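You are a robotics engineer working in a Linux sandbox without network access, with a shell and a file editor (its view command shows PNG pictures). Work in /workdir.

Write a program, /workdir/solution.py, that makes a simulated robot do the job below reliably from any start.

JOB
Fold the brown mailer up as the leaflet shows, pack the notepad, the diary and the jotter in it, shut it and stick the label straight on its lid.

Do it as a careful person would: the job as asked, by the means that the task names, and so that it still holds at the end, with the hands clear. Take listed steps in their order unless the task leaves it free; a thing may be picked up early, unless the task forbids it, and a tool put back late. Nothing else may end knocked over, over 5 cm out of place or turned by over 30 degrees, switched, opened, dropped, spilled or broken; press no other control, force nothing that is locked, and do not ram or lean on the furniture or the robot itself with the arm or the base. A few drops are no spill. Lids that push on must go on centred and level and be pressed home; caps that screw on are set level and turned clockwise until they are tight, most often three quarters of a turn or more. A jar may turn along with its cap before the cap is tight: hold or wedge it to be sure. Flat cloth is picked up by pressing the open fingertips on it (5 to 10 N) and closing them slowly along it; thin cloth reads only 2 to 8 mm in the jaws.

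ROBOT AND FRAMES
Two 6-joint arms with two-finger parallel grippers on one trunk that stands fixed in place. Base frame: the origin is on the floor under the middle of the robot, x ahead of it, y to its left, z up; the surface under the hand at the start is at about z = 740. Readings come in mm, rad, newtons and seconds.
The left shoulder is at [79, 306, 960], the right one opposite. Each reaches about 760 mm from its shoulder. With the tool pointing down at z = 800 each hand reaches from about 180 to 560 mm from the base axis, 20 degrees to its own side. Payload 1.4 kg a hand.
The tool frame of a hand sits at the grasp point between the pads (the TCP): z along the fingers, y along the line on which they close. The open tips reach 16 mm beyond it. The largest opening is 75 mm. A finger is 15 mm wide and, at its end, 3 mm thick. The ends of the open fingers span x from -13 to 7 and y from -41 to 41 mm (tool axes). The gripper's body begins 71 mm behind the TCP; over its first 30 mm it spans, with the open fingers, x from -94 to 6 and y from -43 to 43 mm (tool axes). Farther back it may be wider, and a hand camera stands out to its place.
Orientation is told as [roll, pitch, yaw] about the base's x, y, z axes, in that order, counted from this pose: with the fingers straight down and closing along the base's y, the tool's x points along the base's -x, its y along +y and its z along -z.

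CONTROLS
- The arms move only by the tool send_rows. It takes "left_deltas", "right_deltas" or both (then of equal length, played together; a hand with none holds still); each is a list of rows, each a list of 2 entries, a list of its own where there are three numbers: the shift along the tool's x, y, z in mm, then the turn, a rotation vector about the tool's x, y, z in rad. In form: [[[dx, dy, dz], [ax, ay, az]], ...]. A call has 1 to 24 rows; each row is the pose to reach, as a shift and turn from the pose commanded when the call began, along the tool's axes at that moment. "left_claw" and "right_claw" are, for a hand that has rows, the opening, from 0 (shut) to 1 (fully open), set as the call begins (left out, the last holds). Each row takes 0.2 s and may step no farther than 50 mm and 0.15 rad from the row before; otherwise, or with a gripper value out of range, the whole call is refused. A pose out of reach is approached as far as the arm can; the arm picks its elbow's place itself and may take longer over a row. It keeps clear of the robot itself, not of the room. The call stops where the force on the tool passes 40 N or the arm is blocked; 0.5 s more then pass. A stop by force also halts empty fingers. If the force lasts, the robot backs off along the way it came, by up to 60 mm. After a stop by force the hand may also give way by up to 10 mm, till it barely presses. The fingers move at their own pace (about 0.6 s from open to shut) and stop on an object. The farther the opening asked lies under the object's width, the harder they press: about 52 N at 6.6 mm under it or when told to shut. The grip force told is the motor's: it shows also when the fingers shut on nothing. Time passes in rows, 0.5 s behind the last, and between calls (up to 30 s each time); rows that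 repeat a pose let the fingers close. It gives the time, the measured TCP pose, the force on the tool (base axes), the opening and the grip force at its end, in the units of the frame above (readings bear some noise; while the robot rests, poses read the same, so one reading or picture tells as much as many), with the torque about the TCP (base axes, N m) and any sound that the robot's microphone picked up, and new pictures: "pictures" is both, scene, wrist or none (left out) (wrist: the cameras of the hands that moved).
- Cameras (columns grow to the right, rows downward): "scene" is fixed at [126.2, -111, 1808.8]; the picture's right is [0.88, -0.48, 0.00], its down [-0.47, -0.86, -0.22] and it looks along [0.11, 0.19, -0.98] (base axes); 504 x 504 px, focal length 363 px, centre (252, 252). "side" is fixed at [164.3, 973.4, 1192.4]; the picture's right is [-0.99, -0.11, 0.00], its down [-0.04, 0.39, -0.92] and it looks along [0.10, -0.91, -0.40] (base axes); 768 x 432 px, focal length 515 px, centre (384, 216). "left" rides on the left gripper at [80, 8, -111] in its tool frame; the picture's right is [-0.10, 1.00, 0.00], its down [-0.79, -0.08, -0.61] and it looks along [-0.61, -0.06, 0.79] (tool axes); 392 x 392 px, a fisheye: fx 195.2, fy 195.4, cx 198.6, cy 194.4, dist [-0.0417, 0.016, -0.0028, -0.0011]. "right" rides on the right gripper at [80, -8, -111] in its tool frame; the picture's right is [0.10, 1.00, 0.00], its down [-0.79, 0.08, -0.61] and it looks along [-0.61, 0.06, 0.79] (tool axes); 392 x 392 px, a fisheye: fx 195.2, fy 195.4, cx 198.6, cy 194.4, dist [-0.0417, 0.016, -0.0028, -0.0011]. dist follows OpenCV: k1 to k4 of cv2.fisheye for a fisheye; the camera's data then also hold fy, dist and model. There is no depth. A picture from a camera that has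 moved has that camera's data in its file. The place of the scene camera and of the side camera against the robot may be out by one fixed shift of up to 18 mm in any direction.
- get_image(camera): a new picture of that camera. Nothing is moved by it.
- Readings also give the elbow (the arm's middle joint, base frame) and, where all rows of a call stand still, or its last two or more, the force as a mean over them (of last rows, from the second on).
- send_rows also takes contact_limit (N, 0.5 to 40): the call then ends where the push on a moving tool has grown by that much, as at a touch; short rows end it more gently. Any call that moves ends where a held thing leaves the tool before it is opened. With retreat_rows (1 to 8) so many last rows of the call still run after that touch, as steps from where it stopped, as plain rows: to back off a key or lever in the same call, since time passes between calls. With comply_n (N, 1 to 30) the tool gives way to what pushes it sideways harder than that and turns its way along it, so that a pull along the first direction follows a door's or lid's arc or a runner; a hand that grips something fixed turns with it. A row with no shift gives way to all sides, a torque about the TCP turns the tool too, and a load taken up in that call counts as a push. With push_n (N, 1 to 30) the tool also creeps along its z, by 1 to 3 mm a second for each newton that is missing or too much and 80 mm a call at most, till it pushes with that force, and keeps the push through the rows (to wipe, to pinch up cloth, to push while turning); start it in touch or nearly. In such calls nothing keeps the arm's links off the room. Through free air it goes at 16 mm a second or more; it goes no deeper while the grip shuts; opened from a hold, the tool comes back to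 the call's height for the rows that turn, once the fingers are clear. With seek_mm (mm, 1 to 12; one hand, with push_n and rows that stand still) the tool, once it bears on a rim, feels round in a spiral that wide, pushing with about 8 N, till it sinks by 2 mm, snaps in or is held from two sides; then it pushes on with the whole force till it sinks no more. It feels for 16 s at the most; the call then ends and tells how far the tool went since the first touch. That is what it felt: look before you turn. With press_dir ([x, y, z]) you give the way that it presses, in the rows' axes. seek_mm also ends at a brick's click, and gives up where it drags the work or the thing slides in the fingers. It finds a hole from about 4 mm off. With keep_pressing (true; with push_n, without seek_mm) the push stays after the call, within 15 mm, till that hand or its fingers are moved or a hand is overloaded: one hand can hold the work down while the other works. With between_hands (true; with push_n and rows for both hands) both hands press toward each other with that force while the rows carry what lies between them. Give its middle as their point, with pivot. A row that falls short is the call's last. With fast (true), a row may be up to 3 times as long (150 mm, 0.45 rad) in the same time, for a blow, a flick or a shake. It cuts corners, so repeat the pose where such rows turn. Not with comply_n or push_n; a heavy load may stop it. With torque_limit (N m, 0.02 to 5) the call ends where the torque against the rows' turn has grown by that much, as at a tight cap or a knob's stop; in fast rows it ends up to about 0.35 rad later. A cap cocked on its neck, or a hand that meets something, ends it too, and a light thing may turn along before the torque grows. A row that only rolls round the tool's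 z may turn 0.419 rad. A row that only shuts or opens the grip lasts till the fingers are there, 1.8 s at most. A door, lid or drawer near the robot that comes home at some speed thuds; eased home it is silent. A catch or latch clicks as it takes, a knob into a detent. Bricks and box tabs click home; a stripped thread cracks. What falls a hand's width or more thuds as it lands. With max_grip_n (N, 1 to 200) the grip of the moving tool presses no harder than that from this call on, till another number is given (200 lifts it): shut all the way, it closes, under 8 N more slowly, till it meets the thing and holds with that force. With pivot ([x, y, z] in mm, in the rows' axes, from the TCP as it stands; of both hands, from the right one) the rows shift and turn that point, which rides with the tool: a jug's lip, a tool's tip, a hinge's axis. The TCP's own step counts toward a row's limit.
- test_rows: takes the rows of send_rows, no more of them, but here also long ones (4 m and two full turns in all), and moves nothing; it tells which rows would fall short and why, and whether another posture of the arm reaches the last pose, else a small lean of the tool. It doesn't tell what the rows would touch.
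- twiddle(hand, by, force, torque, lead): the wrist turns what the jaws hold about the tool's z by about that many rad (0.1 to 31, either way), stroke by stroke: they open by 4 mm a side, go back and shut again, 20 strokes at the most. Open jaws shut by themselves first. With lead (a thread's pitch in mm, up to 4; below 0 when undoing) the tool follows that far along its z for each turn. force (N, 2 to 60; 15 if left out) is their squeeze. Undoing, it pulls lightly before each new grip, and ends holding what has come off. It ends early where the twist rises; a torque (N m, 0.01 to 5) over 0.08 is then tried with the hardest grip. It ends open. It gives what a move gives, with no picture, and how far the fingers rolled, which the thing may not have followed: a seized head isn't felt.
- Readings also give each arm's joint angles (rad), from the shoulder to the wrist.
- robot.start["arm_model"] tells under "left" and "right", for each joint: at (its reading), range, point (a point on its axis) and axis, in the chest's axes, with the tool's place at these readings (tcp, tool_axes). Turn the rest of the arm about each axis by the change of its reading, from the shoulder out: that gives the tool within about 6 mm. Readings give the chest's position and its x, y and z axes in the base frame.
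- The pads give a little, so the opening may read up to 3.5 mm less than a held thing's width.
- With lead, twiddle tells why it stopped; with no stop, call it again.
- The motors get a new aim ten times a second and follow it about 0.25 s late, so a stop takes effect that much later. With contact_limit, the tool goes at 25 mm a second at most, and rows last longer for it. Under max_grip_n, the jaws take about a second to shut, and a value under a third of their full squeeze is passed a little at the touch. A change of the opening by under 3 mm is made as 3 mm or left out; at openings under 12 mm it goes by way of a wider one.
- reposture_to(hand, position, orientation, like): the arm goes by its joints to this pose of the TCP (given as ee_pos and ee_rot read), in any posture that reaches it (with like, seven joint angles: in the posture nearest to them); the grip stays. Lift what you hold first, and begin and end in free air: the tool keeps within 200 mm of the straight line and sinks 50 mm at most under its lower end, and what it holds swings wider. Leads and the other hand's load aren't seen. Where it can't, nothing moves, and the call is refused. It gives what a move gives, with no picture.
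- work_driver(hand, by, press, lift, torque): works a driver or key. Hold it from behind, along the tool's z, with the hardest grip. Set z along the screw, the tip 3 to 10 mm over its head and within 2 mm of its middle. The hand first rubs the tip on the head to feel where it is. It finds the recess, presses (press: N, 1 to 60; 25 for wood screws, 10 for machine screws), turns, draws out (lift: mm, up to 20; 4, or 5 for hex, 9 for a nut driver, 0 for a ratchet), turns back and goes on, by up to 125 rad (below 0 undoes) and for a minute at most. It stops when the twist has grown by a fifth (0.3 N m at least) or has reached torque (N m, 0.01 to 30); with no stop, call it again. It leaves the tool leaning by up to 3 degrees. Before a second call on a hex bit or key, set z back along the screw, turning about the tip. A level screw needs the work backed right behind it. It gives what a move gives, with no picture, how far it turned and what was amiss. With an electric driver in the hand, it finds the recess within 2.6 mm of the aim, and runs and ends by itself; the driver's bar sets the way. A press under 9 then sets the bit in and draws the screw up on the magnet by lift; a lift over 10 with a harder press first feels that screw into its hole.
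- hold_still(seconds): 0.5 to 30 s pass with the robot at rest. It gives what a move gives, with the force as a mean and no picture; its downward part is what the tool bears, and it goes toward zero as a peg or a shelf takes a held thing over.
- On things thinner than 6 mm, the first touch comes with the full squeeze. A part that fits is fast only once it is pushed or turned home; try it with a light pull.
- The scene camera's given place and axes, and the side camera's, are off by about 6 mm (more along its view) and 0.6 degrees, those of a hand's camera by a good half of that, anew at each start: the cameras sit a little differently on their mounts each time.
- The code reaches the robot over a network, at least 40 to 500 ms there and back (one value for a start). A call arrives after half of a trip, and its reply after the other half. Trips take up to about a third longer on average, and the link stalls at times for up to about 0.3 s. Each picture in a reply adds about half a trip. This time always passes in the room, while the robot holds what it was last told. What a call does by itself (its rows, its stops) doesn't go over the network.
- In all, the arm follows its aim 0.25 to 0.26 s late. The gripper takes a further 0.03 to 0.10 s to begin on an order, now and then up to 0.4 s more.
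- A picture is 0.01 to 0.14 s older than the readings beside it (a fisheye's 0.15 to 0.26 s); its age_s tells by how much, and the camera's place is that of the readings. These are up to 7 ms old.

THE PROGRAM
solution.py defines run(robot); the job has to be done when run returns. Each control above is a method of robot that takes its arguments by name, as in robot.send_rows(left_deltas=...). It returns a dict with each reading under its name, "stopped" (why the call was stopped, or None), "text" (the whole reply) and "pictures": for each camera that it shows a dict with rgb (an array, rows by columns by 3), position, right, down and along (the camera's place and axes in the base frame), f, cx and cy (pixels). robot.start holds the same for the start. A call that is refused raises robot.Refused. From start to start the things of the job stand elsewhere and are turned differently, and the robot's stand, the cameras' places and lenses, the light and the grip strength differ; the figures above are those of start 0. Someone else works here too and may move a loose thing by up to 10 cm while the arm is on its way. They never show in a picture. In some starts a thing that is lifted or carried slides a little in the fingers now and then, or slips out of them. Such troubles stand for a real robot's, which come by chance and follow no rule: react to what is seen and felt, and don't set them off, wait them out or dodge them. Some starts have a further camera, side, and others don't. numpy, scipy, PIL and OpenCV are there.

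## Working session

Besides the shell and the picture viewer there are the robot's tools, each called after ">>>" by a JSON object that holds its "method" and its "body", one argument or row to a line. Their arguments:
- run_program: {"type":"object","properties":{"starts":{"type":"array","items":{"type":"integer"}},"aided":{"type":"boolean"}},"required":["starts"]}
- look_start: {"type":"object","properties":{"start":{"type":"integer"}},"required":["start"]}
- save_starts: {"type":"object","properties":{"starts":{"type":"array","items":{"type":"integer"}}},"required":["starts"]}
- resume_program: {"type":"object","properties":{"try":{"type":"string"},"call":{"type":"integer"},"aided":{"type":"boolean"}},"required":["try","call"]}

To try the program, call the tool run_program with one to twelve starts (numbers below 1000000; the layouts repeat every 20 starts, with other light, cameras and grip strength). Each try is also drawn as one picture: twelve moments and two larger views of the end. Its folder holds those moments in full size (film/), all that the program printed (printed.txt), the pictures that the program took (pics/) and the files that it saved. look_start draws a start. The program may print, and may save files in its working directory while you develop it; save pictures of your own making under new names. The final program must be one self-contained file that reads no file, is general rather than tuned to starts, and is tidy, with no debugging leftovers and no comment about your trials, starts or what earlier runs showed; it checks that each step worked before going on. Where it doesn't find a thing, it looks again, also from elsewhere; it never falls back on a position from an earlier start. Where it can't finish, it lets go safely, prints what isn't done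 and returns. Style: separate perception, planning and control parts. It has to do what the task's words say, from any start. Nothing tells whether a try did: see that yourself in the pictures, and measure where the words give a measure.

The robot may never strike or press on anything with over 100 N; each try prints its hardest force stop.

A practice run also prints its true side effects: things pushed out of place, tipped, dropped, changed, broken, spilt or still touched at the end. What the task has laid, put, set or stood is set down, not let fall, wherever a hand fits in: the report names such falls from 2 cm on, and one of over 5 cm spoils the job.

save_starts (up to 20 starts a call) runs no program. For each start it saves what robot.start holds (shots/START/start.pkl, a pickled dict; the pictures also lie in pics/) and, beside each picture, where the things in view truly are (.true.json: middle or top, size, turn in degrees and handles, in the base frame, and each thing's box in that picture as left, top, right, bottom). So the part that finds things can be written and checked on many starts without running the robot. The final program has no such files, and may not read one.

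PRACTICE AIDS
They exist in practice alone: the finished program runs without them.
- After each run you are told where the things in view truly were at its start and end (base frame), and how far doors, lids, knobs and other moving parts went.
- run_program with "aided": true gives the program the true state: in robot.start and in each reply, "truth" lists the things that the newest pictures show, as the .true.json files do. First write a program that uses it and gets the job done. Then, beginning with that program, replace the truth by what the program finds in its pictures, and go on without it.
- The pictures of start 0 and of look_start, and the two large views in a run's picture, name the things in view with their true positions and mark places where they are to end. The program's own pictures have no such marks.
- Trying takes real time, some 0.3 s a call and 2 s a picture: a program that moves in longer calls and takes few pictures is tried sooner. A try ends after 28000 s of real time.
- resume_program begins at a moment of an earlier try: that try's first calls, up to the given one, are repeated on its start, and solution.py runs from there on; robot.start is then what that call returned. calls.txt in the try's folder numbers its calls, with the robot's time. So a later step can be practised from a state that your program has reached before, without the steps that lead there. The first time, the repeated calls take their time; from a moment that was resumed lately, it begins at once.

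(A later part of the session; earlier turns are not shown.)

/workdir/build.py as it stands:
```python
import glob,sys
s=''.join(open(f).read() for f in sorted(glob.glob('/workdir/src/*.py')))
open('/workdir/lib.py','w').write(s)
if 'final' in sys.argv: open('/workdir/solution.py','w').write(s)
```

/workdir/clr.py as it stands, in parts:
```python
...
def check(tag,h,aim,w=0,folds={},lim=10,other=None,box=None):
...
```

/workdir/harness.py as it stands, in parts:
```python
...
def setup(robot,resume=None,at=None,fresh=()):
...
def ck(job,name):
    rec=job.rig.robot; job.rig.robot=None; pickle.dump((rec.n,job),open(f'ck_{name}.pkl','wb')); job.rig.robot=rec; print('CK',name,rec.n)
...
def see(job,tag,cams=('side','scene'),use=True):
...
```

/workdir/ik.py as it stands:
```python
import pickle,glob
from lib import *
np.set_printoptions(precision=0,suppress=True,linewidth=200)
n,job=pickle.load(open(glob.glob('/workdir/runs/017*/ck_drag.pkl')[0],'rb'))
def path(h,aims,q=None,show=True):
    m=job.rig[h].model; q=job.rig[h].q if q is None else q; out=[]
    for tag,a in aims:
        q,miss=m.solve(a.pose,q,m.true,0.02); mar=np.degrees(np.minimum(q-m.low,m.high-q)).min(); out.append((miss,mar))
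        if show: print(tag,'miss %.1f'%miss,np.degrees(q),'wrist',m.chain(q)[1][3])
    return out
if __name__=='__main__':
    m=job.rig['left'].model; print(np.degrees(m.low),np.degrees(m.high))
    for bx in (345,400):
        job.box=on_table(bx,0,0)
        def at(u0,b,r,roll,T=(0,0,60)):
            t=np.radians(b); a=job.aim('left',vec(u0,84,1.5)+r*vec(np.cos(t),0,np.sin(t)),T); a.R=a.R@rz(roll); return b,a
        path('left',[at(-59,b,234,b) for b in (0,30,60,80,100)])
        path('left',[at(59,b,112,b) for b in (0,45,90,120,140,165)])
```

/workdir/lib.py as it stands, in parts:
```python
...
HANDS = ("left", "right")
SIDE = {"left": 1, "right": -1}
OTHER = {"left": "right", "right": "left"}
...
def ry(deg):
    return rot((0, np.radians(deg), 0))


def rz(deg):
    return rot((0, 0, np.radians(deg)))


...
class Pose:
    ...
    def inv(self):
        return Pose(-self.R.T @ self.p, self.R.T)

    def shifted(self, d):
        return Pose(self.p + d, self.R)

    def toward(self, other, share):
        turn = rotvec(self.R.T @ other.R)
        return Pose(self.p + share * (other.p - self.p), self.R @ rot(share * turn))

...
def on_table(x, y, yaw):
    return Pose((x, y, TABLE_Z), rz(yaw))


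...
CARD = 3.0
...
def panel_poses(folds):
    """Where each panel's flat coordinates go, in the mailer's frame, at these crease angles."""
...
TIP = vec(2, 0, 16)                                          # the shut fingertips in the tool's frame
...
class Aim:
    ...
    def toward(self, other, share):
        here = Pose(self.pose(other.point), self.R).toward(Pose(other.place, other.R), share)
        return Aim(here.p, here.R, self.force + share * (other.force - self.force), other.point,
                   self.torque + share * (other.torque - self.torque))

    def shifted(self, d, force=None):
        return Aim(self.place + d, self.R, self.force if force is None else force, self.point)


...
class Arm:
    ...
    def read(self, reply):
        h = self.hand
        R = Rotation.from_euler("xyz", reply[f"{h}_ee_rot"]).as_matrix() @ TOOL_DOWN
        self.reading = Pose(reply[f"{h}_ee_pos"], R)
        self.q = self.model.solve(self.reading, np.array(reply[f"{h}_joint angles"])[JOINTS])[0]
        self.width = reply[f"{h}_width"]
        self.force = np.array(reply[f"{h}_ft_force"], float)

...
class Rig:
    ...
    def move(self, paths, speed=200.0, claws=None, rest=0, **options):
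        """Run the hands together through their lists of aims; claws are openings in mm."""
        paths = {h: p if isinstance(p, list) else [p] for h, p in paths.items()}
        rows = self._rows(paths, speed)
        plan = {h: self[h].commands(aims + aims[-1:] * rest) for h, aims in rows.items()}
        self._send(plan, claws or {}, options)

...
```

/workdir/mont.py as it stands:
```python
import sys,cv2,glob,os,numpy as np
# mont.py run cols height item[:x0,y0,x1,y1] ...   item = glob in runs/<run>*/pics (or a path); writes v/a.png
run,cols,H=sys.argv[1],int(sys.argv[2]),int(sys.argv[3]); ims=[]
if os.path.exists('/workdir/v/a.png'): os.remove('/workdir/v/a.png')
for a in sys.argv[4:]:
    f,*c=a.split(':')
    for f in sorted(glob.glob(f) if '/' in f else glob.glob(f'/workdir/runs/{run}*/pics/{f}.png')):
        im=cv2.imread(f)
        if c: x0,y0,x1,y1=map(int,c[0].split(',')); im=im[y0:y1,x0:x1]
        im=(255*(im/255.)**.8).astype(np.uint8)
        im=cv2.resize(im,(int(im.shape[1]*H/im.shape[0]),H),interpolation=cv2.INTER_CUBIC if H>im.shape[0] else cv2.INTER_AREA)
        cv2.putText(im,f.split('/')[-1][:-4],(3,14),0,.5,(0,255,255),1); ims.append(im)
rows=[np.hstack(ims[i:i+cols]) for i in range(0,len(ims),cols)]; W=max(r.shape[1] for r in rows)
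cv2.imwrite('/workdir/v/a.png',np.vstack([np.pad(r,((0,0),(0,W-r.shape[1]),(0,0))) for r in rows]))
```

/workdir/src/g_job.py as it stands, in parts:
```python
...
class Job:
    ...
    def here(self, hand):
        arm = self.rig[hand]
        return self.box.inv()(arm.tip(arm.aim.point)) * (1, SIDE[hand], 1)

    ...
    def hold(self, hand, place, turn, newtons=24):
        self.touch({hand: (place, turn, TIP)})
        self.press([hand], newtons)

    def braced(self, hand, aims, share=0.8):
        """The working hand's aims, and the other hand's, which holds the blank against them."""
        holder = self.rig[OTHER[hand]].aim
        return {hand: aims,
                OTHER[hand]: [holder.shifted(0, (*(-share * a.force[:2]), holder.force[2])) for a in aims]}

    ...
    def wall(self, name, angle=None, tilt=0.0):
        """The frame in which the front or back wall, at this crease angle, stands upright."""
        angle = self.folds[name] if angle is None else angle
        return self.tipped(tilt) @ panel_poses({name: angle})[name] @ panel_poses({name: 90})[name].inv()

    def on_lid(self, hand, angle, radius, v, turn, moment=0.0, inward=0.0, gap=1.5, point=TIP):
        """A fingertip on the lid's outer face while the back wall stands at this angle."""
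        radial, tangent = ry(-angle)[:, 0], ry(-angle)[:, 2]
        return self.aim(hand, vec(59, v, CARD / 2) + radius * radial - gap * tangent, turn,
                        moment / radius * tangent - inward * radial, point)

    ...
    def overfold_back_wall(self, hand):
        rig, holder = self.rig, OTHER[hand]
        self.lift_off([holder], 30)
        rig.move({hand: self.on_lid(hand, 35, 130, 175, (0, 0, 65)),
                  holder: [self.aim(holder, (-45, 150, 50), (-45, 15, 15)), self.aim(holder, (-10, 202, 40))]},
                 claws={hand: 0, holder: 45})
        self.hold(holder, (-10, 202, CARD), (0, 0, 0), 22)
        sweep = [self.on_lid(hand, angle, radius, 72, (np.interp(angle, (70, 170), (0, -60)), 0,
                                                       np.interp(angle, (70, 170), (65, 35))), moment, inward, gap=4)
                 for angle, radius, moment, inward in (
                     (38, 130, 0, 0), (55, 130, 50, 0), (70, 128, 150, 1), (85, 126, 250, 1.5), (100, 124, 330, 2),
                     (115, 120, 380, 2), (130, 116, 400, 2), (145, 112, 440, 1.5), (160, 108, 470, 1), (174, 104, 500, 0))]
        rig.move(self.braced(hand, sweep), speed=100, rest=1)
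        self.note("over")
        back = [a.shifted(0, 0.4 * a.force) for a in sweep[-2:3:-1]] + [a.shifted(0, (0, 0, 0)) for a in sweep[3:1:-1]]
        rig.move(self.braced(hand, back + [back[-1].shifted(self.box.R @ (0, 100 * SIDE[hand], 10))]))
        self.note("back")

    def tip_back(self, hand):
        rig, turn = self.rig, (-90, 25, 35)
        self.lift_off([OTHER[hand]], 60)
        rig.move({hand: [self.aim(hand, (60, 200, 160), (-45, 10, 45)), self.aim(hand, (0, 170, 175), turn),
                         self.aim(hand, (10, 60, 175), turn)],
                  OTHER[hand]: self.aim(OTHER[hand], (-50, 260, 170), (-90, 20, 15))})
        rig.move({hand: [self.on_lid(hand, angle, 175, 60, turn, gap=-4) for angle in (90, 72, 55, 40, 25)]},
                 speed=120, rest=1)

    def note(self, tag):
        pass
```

>>> {"method": "resume_program", "body": {
  "try": "runs/021_start15",
  "call": 52,
  "aided": true
}}

```text
start 15: the program ran to its end; ended at 130 s after 26 calls; force stops 0; side effects: none; picture: runs/036_start15/film.png
truly, at the start (base frame, mm): brown mailer middle [322.0, -11.0, 741.0], turned -82.0 degrees; notepad middle [342.0, 322.0, 748.0], turned -13.0 degrees; brown mailer inside top [326.0, -10.0, 743.0], turned -82.0 degrees; diary middle [472.0, 390.0, 748.0], turned 6.0 degrees; jotter middle [472.0, 270.0, 748.0], turned -127.0 degrees; label middle [506.0, -268.0, 815.0], turned -88.0 degrees; brown mailer front wall middle [235.0, -23.0, 741.0], turned to 0.0 degrees (shut 90.0, open 0.0); brown mailer left inner wall middle [295.0, 189.0, 741.0], turned to 0.0 degrees (shut 90.0, open 0.0); brown mailer right front ear middle [254.0, -153.0, 741.0], turned to -0.0 degrees (shut 90.0, open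 0.0); brown mailer right outer wall middle [341.0, -147.0, 741.0], turned to 0.0 degrees (shut 90.0, open 0.0); brown mailer left wall top middle [299.0, 157.0, 741.0], turned to 0.0 degrees (shut 90.0, open 0.0); brown mailer left back ear middle [390.0, 131.0, 741.0], turned to 0.0 degrees (shut 90.0, open 0.0); brown mailer left front ear middle [219.0, 107.0, 741.0], turned to -0.0 degrees (shut 90.0, open 0.0); brown mailer back wall middle [410.0, 1.0, 741.0], turned to -0.0 degrees (shut 90.0, open 0.0); brown mailer left outer wall middle [304.0, 125.0, 741.0], turned to 0.0 degrees (shut 90.0, open 0.0); brown mailer right wall top middle [345.0, -179.0, 741.0], turned to 0.0 degrees (shut 90.0, open 0.0)
truly, at the end (base frame, mm): brown mailer middle [382.0, 1.0, 795.0], turned -86.0 degrees; notepad middle [342.0, 322.0, 748.0], turned -13.0 degrees; brown mailer inside top [385.0, 1.0, 792.0], turned -86.0 degrees; diary middle [472.0, 390.0, 748.0], turned 6.0 degrees; jotter middle [472.0, 270.0, 748.0], turned -127.0 degrees; label middle [506.0, -268.0, 815.0], turned -88.0 degrees; brown mailer left lid wing middle [511.0, 127.0, 766.0], turned to 14.8 degrees (shut 90.0, open 0.0); brown mailer tuck flap middle [597.0, 14.0, 789.0], turned to 0.1 degrees (shut 90.0, open 0.0); brown mailer lid middle [519.0, 9.0, 761.0], turned to 20.0 degrees (shut 90.0, open 0.0); brown mailer right front ear middle [354.0, -133.0, 874.0], turned to 0.9 degrees (shut 90.0, open 0.0); brown mailer left back ear middle [426.0, 135.0, 742.0], turned to -0.2 degrees (shut 90.0, open 0.0); brown mailer back wall middle [436.0, 4.0, 742.0], turned to 64.4 degrees (shut 90.0, open 0.0); brown mailer right inner wall middle [395.0, -201.0, 795.0], turned to 0.2 degrees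 (shut 90.0, open 0.0); brown mailer right wall top middle [393.0, -169.0, 795.0], turned to -0.2 degrees (shut 90.0, open 0.0); brown mailer left outer wall middle [373.0, 138.0, 795.0], turned to 0.2 degrees (shut 90.0, open 0.0); brown mailer right lid wing middle [527.0, -109.0, 761.0], turned to 0.2 degrees (shut 90.0, open 0.0)
truly, parts that move: brown mailer front wall turns from 90 (shut) to 0 (open) degrees: 0 at the start, 0 to 1.4 on the way, 1.4 at the end; brown mailer left inner wall turns from 90 (shut) to 0 (open) degrees: 0 at the start, 0 to 0 on the way, -0 at the end; brown mailer right front ear turns from 90 (shut) to 0 (open) degrees: -0 at the start, -0 to 0.9 on the way, 0.9 at the end; brown mailer right outer wall turns from 90 (shut) to 0 (open) degrees: 0 at the start, 0 to 0.8 on the way, 0 at the end; brown mailer left wall top turns from 90 (shut) to 0 (open) degrees: 0 at the start, 0 to 0 on the way, -0 at the end; brown mailer left back ear turns from 90 (shut) to 0 (open) degrees: 0 at the start, -13.6 to 0 on the way, -0.2 at the end; brown mailer left front ear turns from 90 (shut) to 0 (open) degrees: -0 at the start, -0.1 to -0 on the way, -0.1 at the end; brown mailer back wall turns from 90 (shut) to 0 (open) degrees: -0 at the start, -0 to 143.2 on the way, 64.4 at the end
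```

```bash
cd /workdir; cat runs/036*/log.txt; python3 mont.py 036 3 330 'p*_side:60,30,560,432' 'p*_right'
```

```text
resumed at 52 off 0.2
 [60] raised l [155.5 176.2  85.2] e[ 0.4  1.2 -0.8] r0 F[-6.  -1.6  0.4] w75 | r [-44.   -5.2   0.2] e[-2.5 -5.7 -3.2] r1 F[-0.3 -0.7 18. ] w0
  TRUE[61] raised [346.   -2.    0.4] ypr [ 3.7 -0.1  0. ] back=44 front=1 Lo=1 Lw=16 Ro=1 | ~lid=1
CK raised 61
 [68] over l [-13.5  55.   34. ] e[ 30.5 -17.   17.6] r8 F[ 2.3 -0.2 10.4] w0 | r [ -10.9 -203.7    1.8] e[ 0.6 -0.7 -0.3] r1 F[ 0.7  1.5 19.6] w44
  TRUE[69] over [346.   -1.9   0.4] ypr [ 3.7 -0.   0. ] back=143 Lbe=-14 Lw=15 lid=49 Rbe=-14 | ~
 [70] back l [104.9 172.7 129.3] e[-1.7  0.7 -1.1] r1 F[-7.  -2.6  0.6] w0 | r [ -11.2 -203.4    1.8] e[ 0.3 -0.4 -0.3] r1 F[-1.5  0.1 19.2] w44
  TRUE[71] back [346.   -1.8   0.4] ypr [ 3.7 -0.  -0. ] Lbe=-3 Lw=15 Rbe=-3 Rfe=1 | ~back=79 front=1 lid=24
CK over 71
 [75] tipped l [214.4  61.2  77.7] e[-1.5  1.2 -1.4] r0 F[-5.7  0.8  1.1] w0 | r [ -49.7 -259.4  170. ] e[0.3 0.6 0. ] r0 F[1.6 1.3 1. ] w45
  TRUE[78] t [380.5   0.4  55. ] ypr [ 3.8 64.7  0.2] back=64 Lw=15 lid=20 Rfe=1 | ~front=1
CK tipped 78
```

View /workdir/v/a.png

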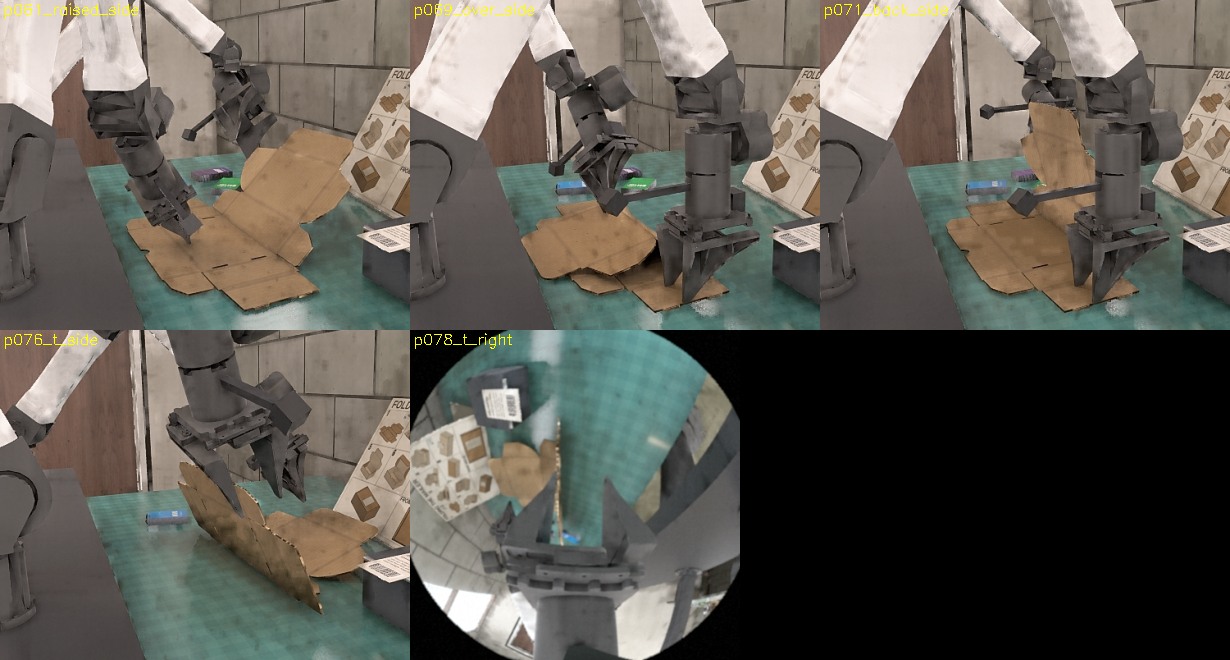

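```bash
cd /workdir
python3 - <<'E'
s=open('src/g_job.py').read()
a=s.index("        sweep = [self.on_lid(hand, angle, radius, 72"); b=s.index("    def tip_back")
s=s[:a]+'''        sweep = [self.on_lid(hand, angle, 88, 72, (np.interp(angle, (70, 170), (0, -60)), 0,
                                                   np.interp(angle, (70, 170), (65, 35))), moment, inward, gap=4)
                 for angle, moment, inward in ((33, 0, 0), (50, 50, 0), (70, 150, 1), (85, 250, 1.5), (100, 330, 2),
                                               (115, 380, 2), (130, 420, 2), (143, 480, 1.5))]
        rig.move(self.braced(hand, sweep), speed=100, rest=1)
        self.note("over")
        back = [a.shifted(0, 0.4 * a.force) for a in sweep[-2:3:-1]] + [a.shifted(0, (0, 0, 0)) for a in sweep[3:1:-1]]
        rig.move(self.braced(hand, back + [back[-1].shifted(self.box.R @ (0, 100 * SIDE[hand], 10))]))
        self.note("back")

'''+s[b:]
s=s.replace("self.on_lid(hand, 35, 130, 175, (0, 0, 65))","self.on_lid(hand, 33, 95, 180, (0, 0, 65))")
s=s.replace("for angle in (90, 72, 55, 40, 25)]","for angle in (85, 68, 50, 35, 22)]")
s=s.replace('''    def note(self''','''    def raise_front_wall(self, hand, goal):
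        rig, other, turn, grip = self.rig, OTHER[hand], (-90, 0, 20), (-59, 60, 34)
        self.locate()
        tilt = self.tilt
        rig.move({hand: self.aim(hand, (-59, 70, 85), turn, frame=self.wall("front", 0, tilt))}, claws={hand: 45})
        rig.move({hand: self.aim(hand, grip, turn, frame=self.wall("front", 0, tilt))}, speed=80, rest=1)
        rig.grip(hand, 0, 8, max_grip_n=30)
        self.note("pinched")
        aim = rig[other].aim
        rig.move({other: [aim.shifted(self.box.R @ (0, 60 * SIDE[other], 40)),
                          self.aim(other, (60, 250, 150), (-60, 10, 40))]})
        steps = [(tilt * (1 - share), 100 * share) for share in (0.2, 0.5, 0.8, 1.0)]
        rig.move({hand: [self.aim(hand, grip, turn, (0, 0, -7), frame=self.wall("front", angle, rise))
                         for rise, angle in steps]}, speed=80, rest=1)
        self.note("folded")
        self.locate()
        start, aims = self.box, []
        grip = self.here(hand)
        for share in (0, 0.5, 1):
            self.box = start.toward(goal, share)
            aims.append(self.aim(hand, (-59, grip[1], grip[2] + 2), turn))
        rig.move({hand: aims + [self.aim(hand, (-59, grip[1], grip[2]), turn, (0, 0, -3))]}, speed=80, rest=1)
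        self.locate()

    def overfold_front_wall(self, hand):
        rig, holder, held = self.rig, OTHER[hand], (-60, 15, 40)
        rig.move({holder: self.aim(holder, (10, 90, 70), held)})
        self.hold(holder, (15, 75, CARD), held, 22)
        aim = rig[hand].aim.shifted(0, (0, 0, 0))
        rig.move({hand: aim}, claws={hand: 60}, rest=3)
        rig.move({hand: aim.shifted(self.box.R @ (-10, 0, 50))})
        sweep = []
        for angle, moment, forward in ((30, 0, 35), (50, 50, 35), (70, 200, 32), (90, 330, 28), (110, 380, 22),
                                       (128, 420, 18), (143, 600, 15)):
            frame = self.wall("front", angle)
            place = self.box.inv()(frame((-63, 0, 44))) + (0, 40, 0)
            sweep.append(self.aim(hand, place, (-90, forward, 22), moment / 44 * ry(angle)[:, 2]))
        rig.move({hand: [self.aim(hand, (-130, 45, 75), (-90, 30, 22)), self.aim(hand, (-128, 40, 25), (-90, 35, 22))]},
                 claws={hand: 0})
        rig.move(self.braced(hand, sweep), speed=80, rest=1)
        self.note("over")
        back = [a.shifted(0, 0.4 * a.force) for a in sweep[-2:3:-1]] + [a.shifted(0, (0, 0, 0)) for a in sweep[3:1:-1]]
        rig.move(self.braced(hand, back + [self.aim(hand, (-105, 60, 60), (-90, 28, 22))]))
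        self.note("back")

    def note(self''')
open('src/g_job.py','w').write(s)
E
python3 build.py; cat >> harness.py <<'E'
def _locate(job,*a,**k):
    B,f=see(job,'loc',('side','scene'),False); job.tilt=np.degrees(np.arcsin(-B.R[2,0]))
    job.box=on_table(*(B((59,0,0))[:2]-rz(B.yaw)[:2,0]*59),B.yaw)
Job.locate=_locate
E
cat > solution.py <<'E'
import sys
sys.path.insert(0,'/workdir')
from harness import *
@guard
def run(robot):
    job,rec=setup(robot,('036','raised')); rig=job.rig
    A=job.aim; here=job.here; L,R='left','right'
    job.overfold_back_wall(L); ck(job,'over')
    job.tip_back(L); ck(job,'tipped')
    job.raise_front_wall(R,on_table(395,10,0)); ck(job,'carried')
    job.overfold_front_wall(R); job.locate(); ck(job,'walls')
E
```

```text
(no output)
```

>>> {"method": "resume_program", "body": {
  "try": "runs/036_start15",
  "call": 61,
  "aided": true
}}

```text
start 15: the program ran to its end; ended at 157 s after 37 calls; force stops 0; side effects: order box is still touched; picture: runs/037_start15/film.png
truly, at the start (base frame, mm): brown mailer middle [322.0, -11.0, 741.0], turned -82.0 degrees; notepad middle [342.0, 322.0, 748.0], turned -13.0 degrees; brown mailer inside top [326.0, -10.0, 743.0], turned -82.0 degrees; diary middle [472.0, 390.0, 748.0], turned 6.0 degrees; jotter middle [472.0, 270.0, 748.0], turned -127.0 degrees; label middle [506.0, -268.0, 815.0], turned -88.0 degrees; brown mailer front wall middle [235.0, -23.0, 741.0], turned to 0.0 degrees (shut 90.0, open 0.0); brown mailer left inner wall middle [295.0, 189.0, 741.0], turned to 0.0 degrees (shut 90.0, open 0.0); brown mailer right front ear middle [254.0, -153.0, 741.0], turned to -0.0 degrees (shut 90.0, open 0.0); brown mailer right outer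 wall middle [341.0, -147.0, 741.0], turned to 0.0 degrees (shut 90.0, open 0.0); brown mailer left wall top middle [299.0, 157.0, 741.0], turned to 0.0 degrees (shut 90.0, open 0.0); brown mailer left back ear middle [390.0, 131.0, 741.0], turned to 0.0 degrees (shut 90.0, open 0.0); brown mailer left front ear middle [219.0, 107.0, 741.0], turned to -0.0 degrees (shut 90.0, open 0.0); brown mailer back wall middle [410.0, 1.0, 741.0], turned to -0.0 degrees (shut 90.0, open 0.0); brown mailer left outer wall middle [304.0, 125.0, 741.0], turned to 0.0 degrees (shut 90.0, open 0.0); brown mailer right wall top middle [345.0, -179.0, 741.0], turned to 0.0 degrees (shut 90.0, open 0.0)
truly, at the end (base frame, mm): brown mailer middle [389.0, 8.0, 741.0], turned -90.0 degrees; notepad middle [342.0, 322.0, 748.0], turned -13.0 degrees; brown mailer inside top [393.0, 8.0, 743.0], turned -90.0 degrees; diary middle [472.0, 390.0, 748.0], turned 6.0 degrees; jotter middle [473.0, 271.0, 748.0], turned -127.0 degrees; label middle [506.0, -268.0, 815.0], turned -88.0 degrees; brown mailer left outer wall middle [389.0, 146.0, 742.0], turned to 0.2 degrees (shut 90.0, open 0.0); brown mailer left back ear middle [462.0, 140.0, 765.0], turned to 0.2 degrees (shut 90.0, open 0.0); brown mailer left wall top middle [389.0, 178.0, 742.0], turned to -0.0 degrees (shut 90.0, open 0.0); brown mailer left front ear middle [312.0, 139.0, 763.0], turned to 0.0 degrees (shut 90.0, open 0.0); brown mailer front wall middle [311.0, 8.0, 764.0], turned to 50.7 degrees (shut 90.0, open 0.0); brown mailer back wall middle [463.0, 9.0, 766.0], turned to 58.5 degrees (shut 90.0, open 0.0); brown mailer left inner wall middle [388.0, 210.0, 742.0], turned to -0.1 degrees (shut 90.0, open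 0.0); brown mailer right front ear middle [313.0, -123.0, 763.0], turned to 1.0 degrees (shut 90.0, open 0.0); brown mailer left lid wing middle [504.0, 126.0, 843.0], turned to 12.6 degrees (shut 90.0, open 0.0); brown mailer lid middle [508.0, 9.0, 840.0], turned to 0.1 degrees (shut 90.0, open 0.0)
truly, parts that move: brown mailer front wall turns from 90 (shut) to 0 (open) degrees: 0 at the start, 0 to 97.5 on the way, 50.7 at the end; brown mailer left inner wall turns from 90 (shut) to 0 (open) degrees: 0 at the start, -0.1 to 0 on the way, -0.1 at the end; brown mailer right front ear turns from 90 (shut) to 0 (open) degrees: -0 at the start, -0 to 1 on the way, 1 at the end; brown mailer right outer wall turns from 90 (shut) to 0 (open) degrees: 0 at the start, 0 to 0.8 on the way, 0.2 at the end; brown mailer left wall top turns from 90 (shut) to 0 (open) degrees: 0 at the start, 0 to 0 on the way, -0 at the end; brown mailer left back ear turns from 90 (shut) to 0 (open) degrees: 0 at the start, -2.2 to 0.2 on the way, 0.2 at the end; brown mailer left front ear turns from 90 (shut) to 0 (open) degrees: -0 at the start, -0 to -0 on the way, 0 at the end; brown mailer back wall turns from 90 (shut) to 0 (open) degrees: -0 at the start, -0 to 136.4 on the way, 58.5 at the end
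```

```bash
cd /workdir; cat runs/037*/log.txt; python3 mont.py 037 4 260 'p*_side:60,30,560,432'
```

```text
resumed at 61 off 0.1
 [67] over l [-4.2 76.2 53.2] e[ 4.6  4.2 -4.5] r1 F[5.6 0.6 2.2] w0 | r [ -11.3 -204.5    1.5] e[ 0.3 -1.9 -0.6] r1 F[-0.7 -0.1 19.9] w45
  TRUE[68] over [335.5  -3.9   0.6] ypr [ 6.3 -0.   0.1] back=136 Lbe=-2 Lw=12 lid=4 Rbe=-2 | ~
 [69] back l [ 91.9 172.5  91.4] e[-1.   0.5 -1.4] r1 F[-5.  -3.5  1.4] w0 | r [ -11.8 -204.5    1.6] e[-0.2 -1.9 -0.5] r1 F[ 1.1 -0.8 21.3] w45
  TRUE[70] back [335.6  -3.8   0.7] ypr [6.4 0.1 0.1] Lbe=-1 Lw=13 Rbe=-1 Rfe=1 | ~back=68 front=1 lid=1
CK over 70
CK tipped 74
  TRUE[76] loc [367.6  -0.3  53.6] ypr [ 6.3 61.2 -0.1] back=61 Lw=13 Rfe=1 | ~front=1
 [79] pinched l [236.1  51.3  69.9] e[-1.3  0.5 -0.9] r0 F[-3.4  1.9 -0.3] w0 | r [-12.3 -60.7 129.3] e[-0.1 -0.7 -3.2] r0 F[-0.7 -0.3  1.7] w3
  TRUE[80] pinched [364.7  -0.1  51.5] ypr [ 6.3 57.9 -0. ] back=58 front=3 Lw=13 Rfe=1 | ~
 [82] folded l [ 58.3 251.  149.9] e[-1.7  1.  -0.1] r0 F[ 2.7 -0.3 -0.6] w0 | r [-48.1 -60.7  33.9] e[ 5.3 -0.7  0.4] r2 F[-4.2 -3.3  8.3] w3
  TRUE[83] folded [336.   -3.4   0.4] ypr [ 6.5 -0.  -0.1] back=58 front=98 Lw=13 Rfe=1 | ~
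  TRUE[85] loc [336.   -3.4   0.4] ypr [ 6.5 -0.  -0.1] back=58 front=98 Lw=13 Rfe=1 | ~
  TRUE[88] loc [388.5   8.7   0.3] ypr [ 0.1  0.1 -0.1] back=58 front=89 Rfe=1 | ~Lo=1 Lw=13
CK carried 88
   [95] right hand out of reach, approached as far as the arm can: row 6 (row 6: the arm would meet the robot's body; short by 15.0 mm and 0.017 rad)
EXC Blocked right hand out of reach, approached as far as the arm can: row 6 (row 6: the arm would meet the robot's body; short by 15.0 mm and 0.017 rad) [('run', 11), ('overfold_front_wall', 940), ('move', 648), ('_send', 717)]
 [95] at exc l [ 7.2 78.5  2. ] e[-5.3  4.5 -4.6] r1 F[ 1.6  1.3 19. ] w0 | r [-130.2  -44.1   61.6] e[0. 0. 0.] r0 F[2.  1.  0.5] w7
  TRUE[98] exc ([389.0, 8.0, 741.0], 0.0, 0) back=58 front=51 Lw=13 Rfe=1
```

View /workdir/v/a.png

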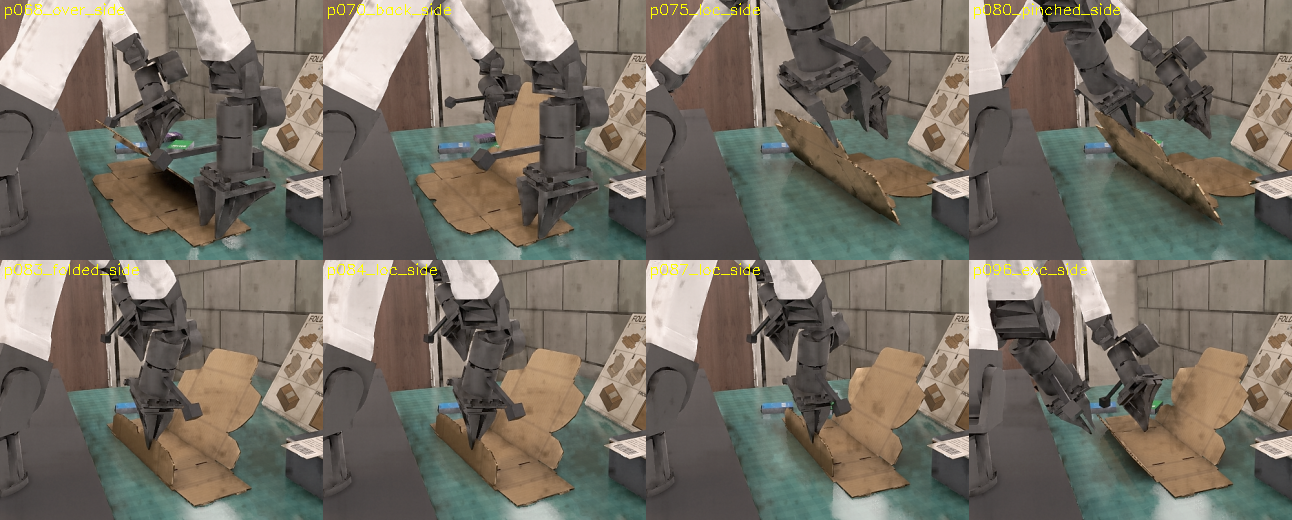

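```bash
cd /workdir; python3 - <<'E'
s=open('src/g_job.py').read()
a=s.index("        aim = rig[hand].aim.shifted(0, (0, 0, 0))\n        rig.move({hand: aim}, claws={hand: 60}"); b=s.index("    def note")
s=s[:a]+'''        near, v = TIP - (0, 22, 0), self.here(hand)[1]

        def behind(angle, moment):
            place = self.box.inv()(self.wall("front", angle)((-61, 0, 42))) + (0, v, 0)
            return self.aim(hand, place, (-90, 8, 20), moment / 42 * ry(angle)[:, 2], near)

        rig.move({hand: behind(88, 0)}, claws={hand: 44}, rest=2)
        rig.move(self.braced(hand, [behind(*step) for step in ((95, 330), (110, 380), (128, 420), (143, 600))]),
                 speed=80, rest=1)
        self.note("over")
        back = [behind(*step) for step in ((125, 200), (105, 100), (85, 0), (72, 0))]
        rig.move(self.braced(hand, back + [back[-1].shifted((0, 0, 45))]))
        self.note("back")

'''+s[b:]
open('src/g_job.py','w').write(s)
E
python3 build.py
cat > solution.py <<'E'
import sys
sys.path.insert(0,'/workdir')
from harness import *
@guard
def run(robot):
    job,rec=setup(robot,('037','carried')); rig=job.rig
    A=job.aim; here=job.here; L,R='left','right'
    job.overfold_front_wall(R); job.locate(); ck(job,'walls')
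E
cat > t13.py <<'E'
from clr import *
import itertools,io,contextlib
A=job.aim; L,R=HANDS
job.box=on_table(390,10,0)
def ear(h,wall,w,e,turn,rho=38,z=30):
    s=1 if wall=='front' else -1; F={wall:w,f'{h} {wall} ear':e}
    P=panel_poses(F)[f'{h} {wall} ear']; p=P((-s*(59+z),SIDE[h]*(105+rho),-4))*(1,SIDE[h],1)
    return A(h,p,turn),p
o=check('hold',L,A(L,(15,75,3),(-60,15,40)),0,{'back':60,'front':72})
for e,t in ((-15,(30,0,20)),(0,(30,0,20)),(45,(20,5,20)),(90,(0,10,20)),(120,(-30,10,20)),(145,(-55,10,20))):
    a,p=ear(R,'front',72,e,t); check(f'F{e} {p}',R,a,0,{'back':60,'front':72,'right front ear':max(e,0)},other=o)
for w in (60,80):
  for e,t in ((-15,(0,0,65)),(0,(0,0,65)),(30,(0,10,60)),(60,(-10,20,55)),(90,(-30,30,45)),(120,(-60,35,35)),(145,(-80,35,25))):
    a,p=ear(R,'back',w,e,t); check(f'B{w} {e} {p}',R,a,0,{'back':w,'front':72,'right front ear':72,'right back ear':max(e,0)},other=o)
E
python3 t13.py
```

```text
hold l  J3:49 f+/floor:7 f-/floor:8
F-15 [-83. 140.  25.] r  J3:48 f+/Rfe:-0 f-/Rfe:-0
F0 [-74. 143.  28.] r  J3:51 f+/Rfe:-1 f-/Rfe:0
F45 [-46. 136.  37.] r  J3:54 f+/Rfe:-0 f-/Rfe:1
F90 [-32. 110.  42.] r  J3:57 f+/Rfe:2 f-/Rfe:9
F120 [-34.  91.  41.] r  J3:59 f+/Rfe:2 f-/Rfe:9
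F145 [-43.  77.  38.] r  J3:58 f+/Rfe:2 f-/Rfe:8
B60 -15 [ 87. 140.  20.] r  J5:24 f+/Rbe:2 f-/Rbe:6
B60 0 [ 79. 143.  25.] r  J5:24 f+/Rbe:-0 f-/Rbe:-0
B60 30 [ 62. 141.  35.] r  J5:30 f+/Rbe:-1 f-/Rbe:4
B60 60 [ 48. 129.  43.] r  J5:39 f+/Rbe:4 f-/Rbe:9
B60 90 [ 41. 110.  46.] r  J3:44 f+/Rbe:7
B60 120 [43. 91. 45.] r  J3:42 f+/Rbe:8 f-/Rbe:10
B60 145 [51. 77. 41.] r  J3:48 
B80 -15 [ 79. 140.  28.] r  J5:24 f+/Rbe:8 f-/Rbe:9
B80 0 [ 70. 143.  30.] r  J5:24 f+/Rbe:-1 f-/Rbe:0
B80 30 [ 50. 141.  34.] r  J5:30 f+/Rbe:2 f-/Rbe:5
B80 60 [ 35. 129.  36.] r  J5:39 f+/Rbe:5 f-/Rbe:10
B80 90 [ 27. 110.  38.] r  J3:40 f+/Rbe:7
B80 120 [29. 91. 37.] r  J3:38 f+/Rbe:7 f-/Rbe:7
B80 145 [38. 77. 36.] r  J3:45 f+/Rbe:9 f-/Rbe:7
```

>>> {"method": "resume_program", "body": {
  "try": "runs/037_start15",
  "call": 88,
  "aided": true
}}

```text
start 15: the program ran to its end; ended at 156 s after 9 calls; force stops 0; side effects: order box is still touched; order box front is still touched; picture: runs/038_start15/film.png
truly, at the start (base frame, mm): brown mailer middle [322.0, -11.0, 741.0], turned -82.0 degrees; notepad middle [342.0, 322.0, 748.0], turned -13.0 degrees; brown mailer inside top [326.0, -10.0, 743.0], turned -82.0 degrees; diary middle [472.0, 390.0, 748.0], turned 6.0 degrees; jotter middle [472.0, 270.0, 748.0], turned -127.0 degrees; label middle [506.0, -268.0, 815.0], turned -88.0 degrees; brown mailer front wall middle [235.0, -23.0, 741.0], turned to 0.0 degrees (shut 90.0, open 0.0); brown mailer left inner wall middle [295.0, 189.0, 741.0], turned to 0.0 degrees (shut 90.0, open 0.0); brown mailer right front ear middle [254.0, -153.0, 741.0], turned to -0.0 degrees (shut 90.0, open 0.0); brown mailer right outer wall middle [341.0, -147.0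, 741.0], turned to 0.0 degrees (shut 90.0, open 0.0); brown mailer left wall top middle [299.0, 157.0, 741.0], turned to 0.0 degrees (shut 90.0, open 0.0); brown mailer left back ear middle [390.0, 131.0, 741.0], turned to 0.0 degrees (shut 90.0, open 0.0); brown mailer left front ear middle [219.0, 107.0, 741.0], turned to -0.0 degrees (shut 90.0, open 0.0); brown mailer back wall middle [410.0, 1.0, 741.0], turned to -0.0 degrees (shut 90.0, open 0.0); brown mailer left outer wall middle [304.0, 125.0, 741.0], turned to 0.0 degrees (shut 90.0, open 0.0); brown mailer right wall top middle [345.0, -179.0, 741.0], turned to 0.0 degrees (shut 90.0, open 0.0)
truly, at the end (base frame, mm): brown mailer middle [407.0, 9.0, 741.0], turned -82.0 degrees; notepad middle [342.0, 322.0, 748.0], turned -13.0 degrees; brown mailer inside top [411.0, 10.0, 743.0], turned -82.0 degrees; diary middle [472.0, 390.0, 748.0], turned 6.0 degrees; jotter middle [473.0, 271.0, 748.0], turned -127.0 degrees; label middle [506.0, -268.0, 815.0], turned -88.0 degrees; brown mailer left outer wall middle [389.0, 146.0, 742.0], turned to 0.2 degrees (shut 90.0, open 0.0); brown mailer right front ear middle [365.0, -128.0, 769.0], turned to 0.2 degrees (shut 90.0, open 0.0); brown mailer front wall middle [347.0, 1.0, 770.0], turned to 86.3 degrees (shut 90.0, open 0.0); brown mailer left front ear middle [330.0, 131.0, 769.0], turned to 0.0 degrees (shut 90.0, open 0.0); brown mailer left wall top middle [385.0, 178.0, 742.0], turned to -0.1 degrees (shut 90.0, open 0.0); brown mailer left back ear middle [463.0, 149.0, 765.0], turned to 0.2 degrees (shut 90.0, open 0.0); brown mailer right outer wall middle [426.0, -127.0, 742.0], turned to 0.0 degrees (shut 90.0, open 0.0); brown mailer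 back wall middle [481.0, 19.0, 766.0], turned to 58.2 degrees (shut 90.0, open 0.0); brown mailer left inner wall middle [381.0, 209.0, 742.0], turned to -0.1 degrees (shut 90.0, open 0.0); brown mailer right wall top middle [430.0, -159.0, 742.0], turned to -0.3 degrees (shut 90.0, open 0.0)
truly, parts that move: brown mailer front wall turns from 90 (shut) to 0 (open) degrees: 0 at the start, 0 to 97.5 on the way, 86.3 at the end; brown mailer left inner wall turns from 90 (shut) to 0 (open) degrees: 0 at the start, -0.1 to 0 on the way, -0.1 at the end; brown mailer right front ear turns from 90 (shut) to 0 (open) degrees: -0 at the start, -0 to 1 on the way, 0.2 at the end; brown mailer right outer wall turns from 90 (shut) to 0 (open) degrees: 0 at the start, 0 to 0.8 on the way, 0 at the end; brown mailer left wall top turns from 90 (shut) to 0 (open) degrees: 0 at the start, -0.1 to 0 on the way, -0.1 at the end; brown mailer left back ear turns from 90 (shut) to 0 (open) degrees: 0 at the start, -2.2 to 0.2 on the way, 0.2 at the end; brown mailer left front ear turns from 90 (shut) to 0 (open) degrees: -0 at the start, -0 to -0 on the way, 0 at the end; brown mailer back wall turns from 90 (shut) to 0 (open) degrees: -0 at the start, -0 to 136.4 on the way, 58.2 at the end
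```

```bash
cd /workdir; cat runs/038*/log.txt
```

```text
resumed at 88 off 0.2
   [94] stopped in row 9 (left hand): the arm was blocked (hand on something outside); the commanded pose is now the measured one
EXC Blocked stopped in row 9 (left hand): the arm was blocked (hand on something outside); the commanded pose is now the measured one [('run', 8), ('overfold_front_wall', 938), ('move', 648), ('_send', 717)]
 [94] at exc l [14.3 73.8  6.9] e[0. 0. 0.] r0 F[1.1 1.  5.1] w0 | r [ -6.7 -67.6  36.3] e[0. 0. 0.] r0 F[-0.5 -0.5  1.8] w44
  TRUE[97] exc ([407.0, 9.0, 741.0], 8.0, 0) back=58 front=86
```

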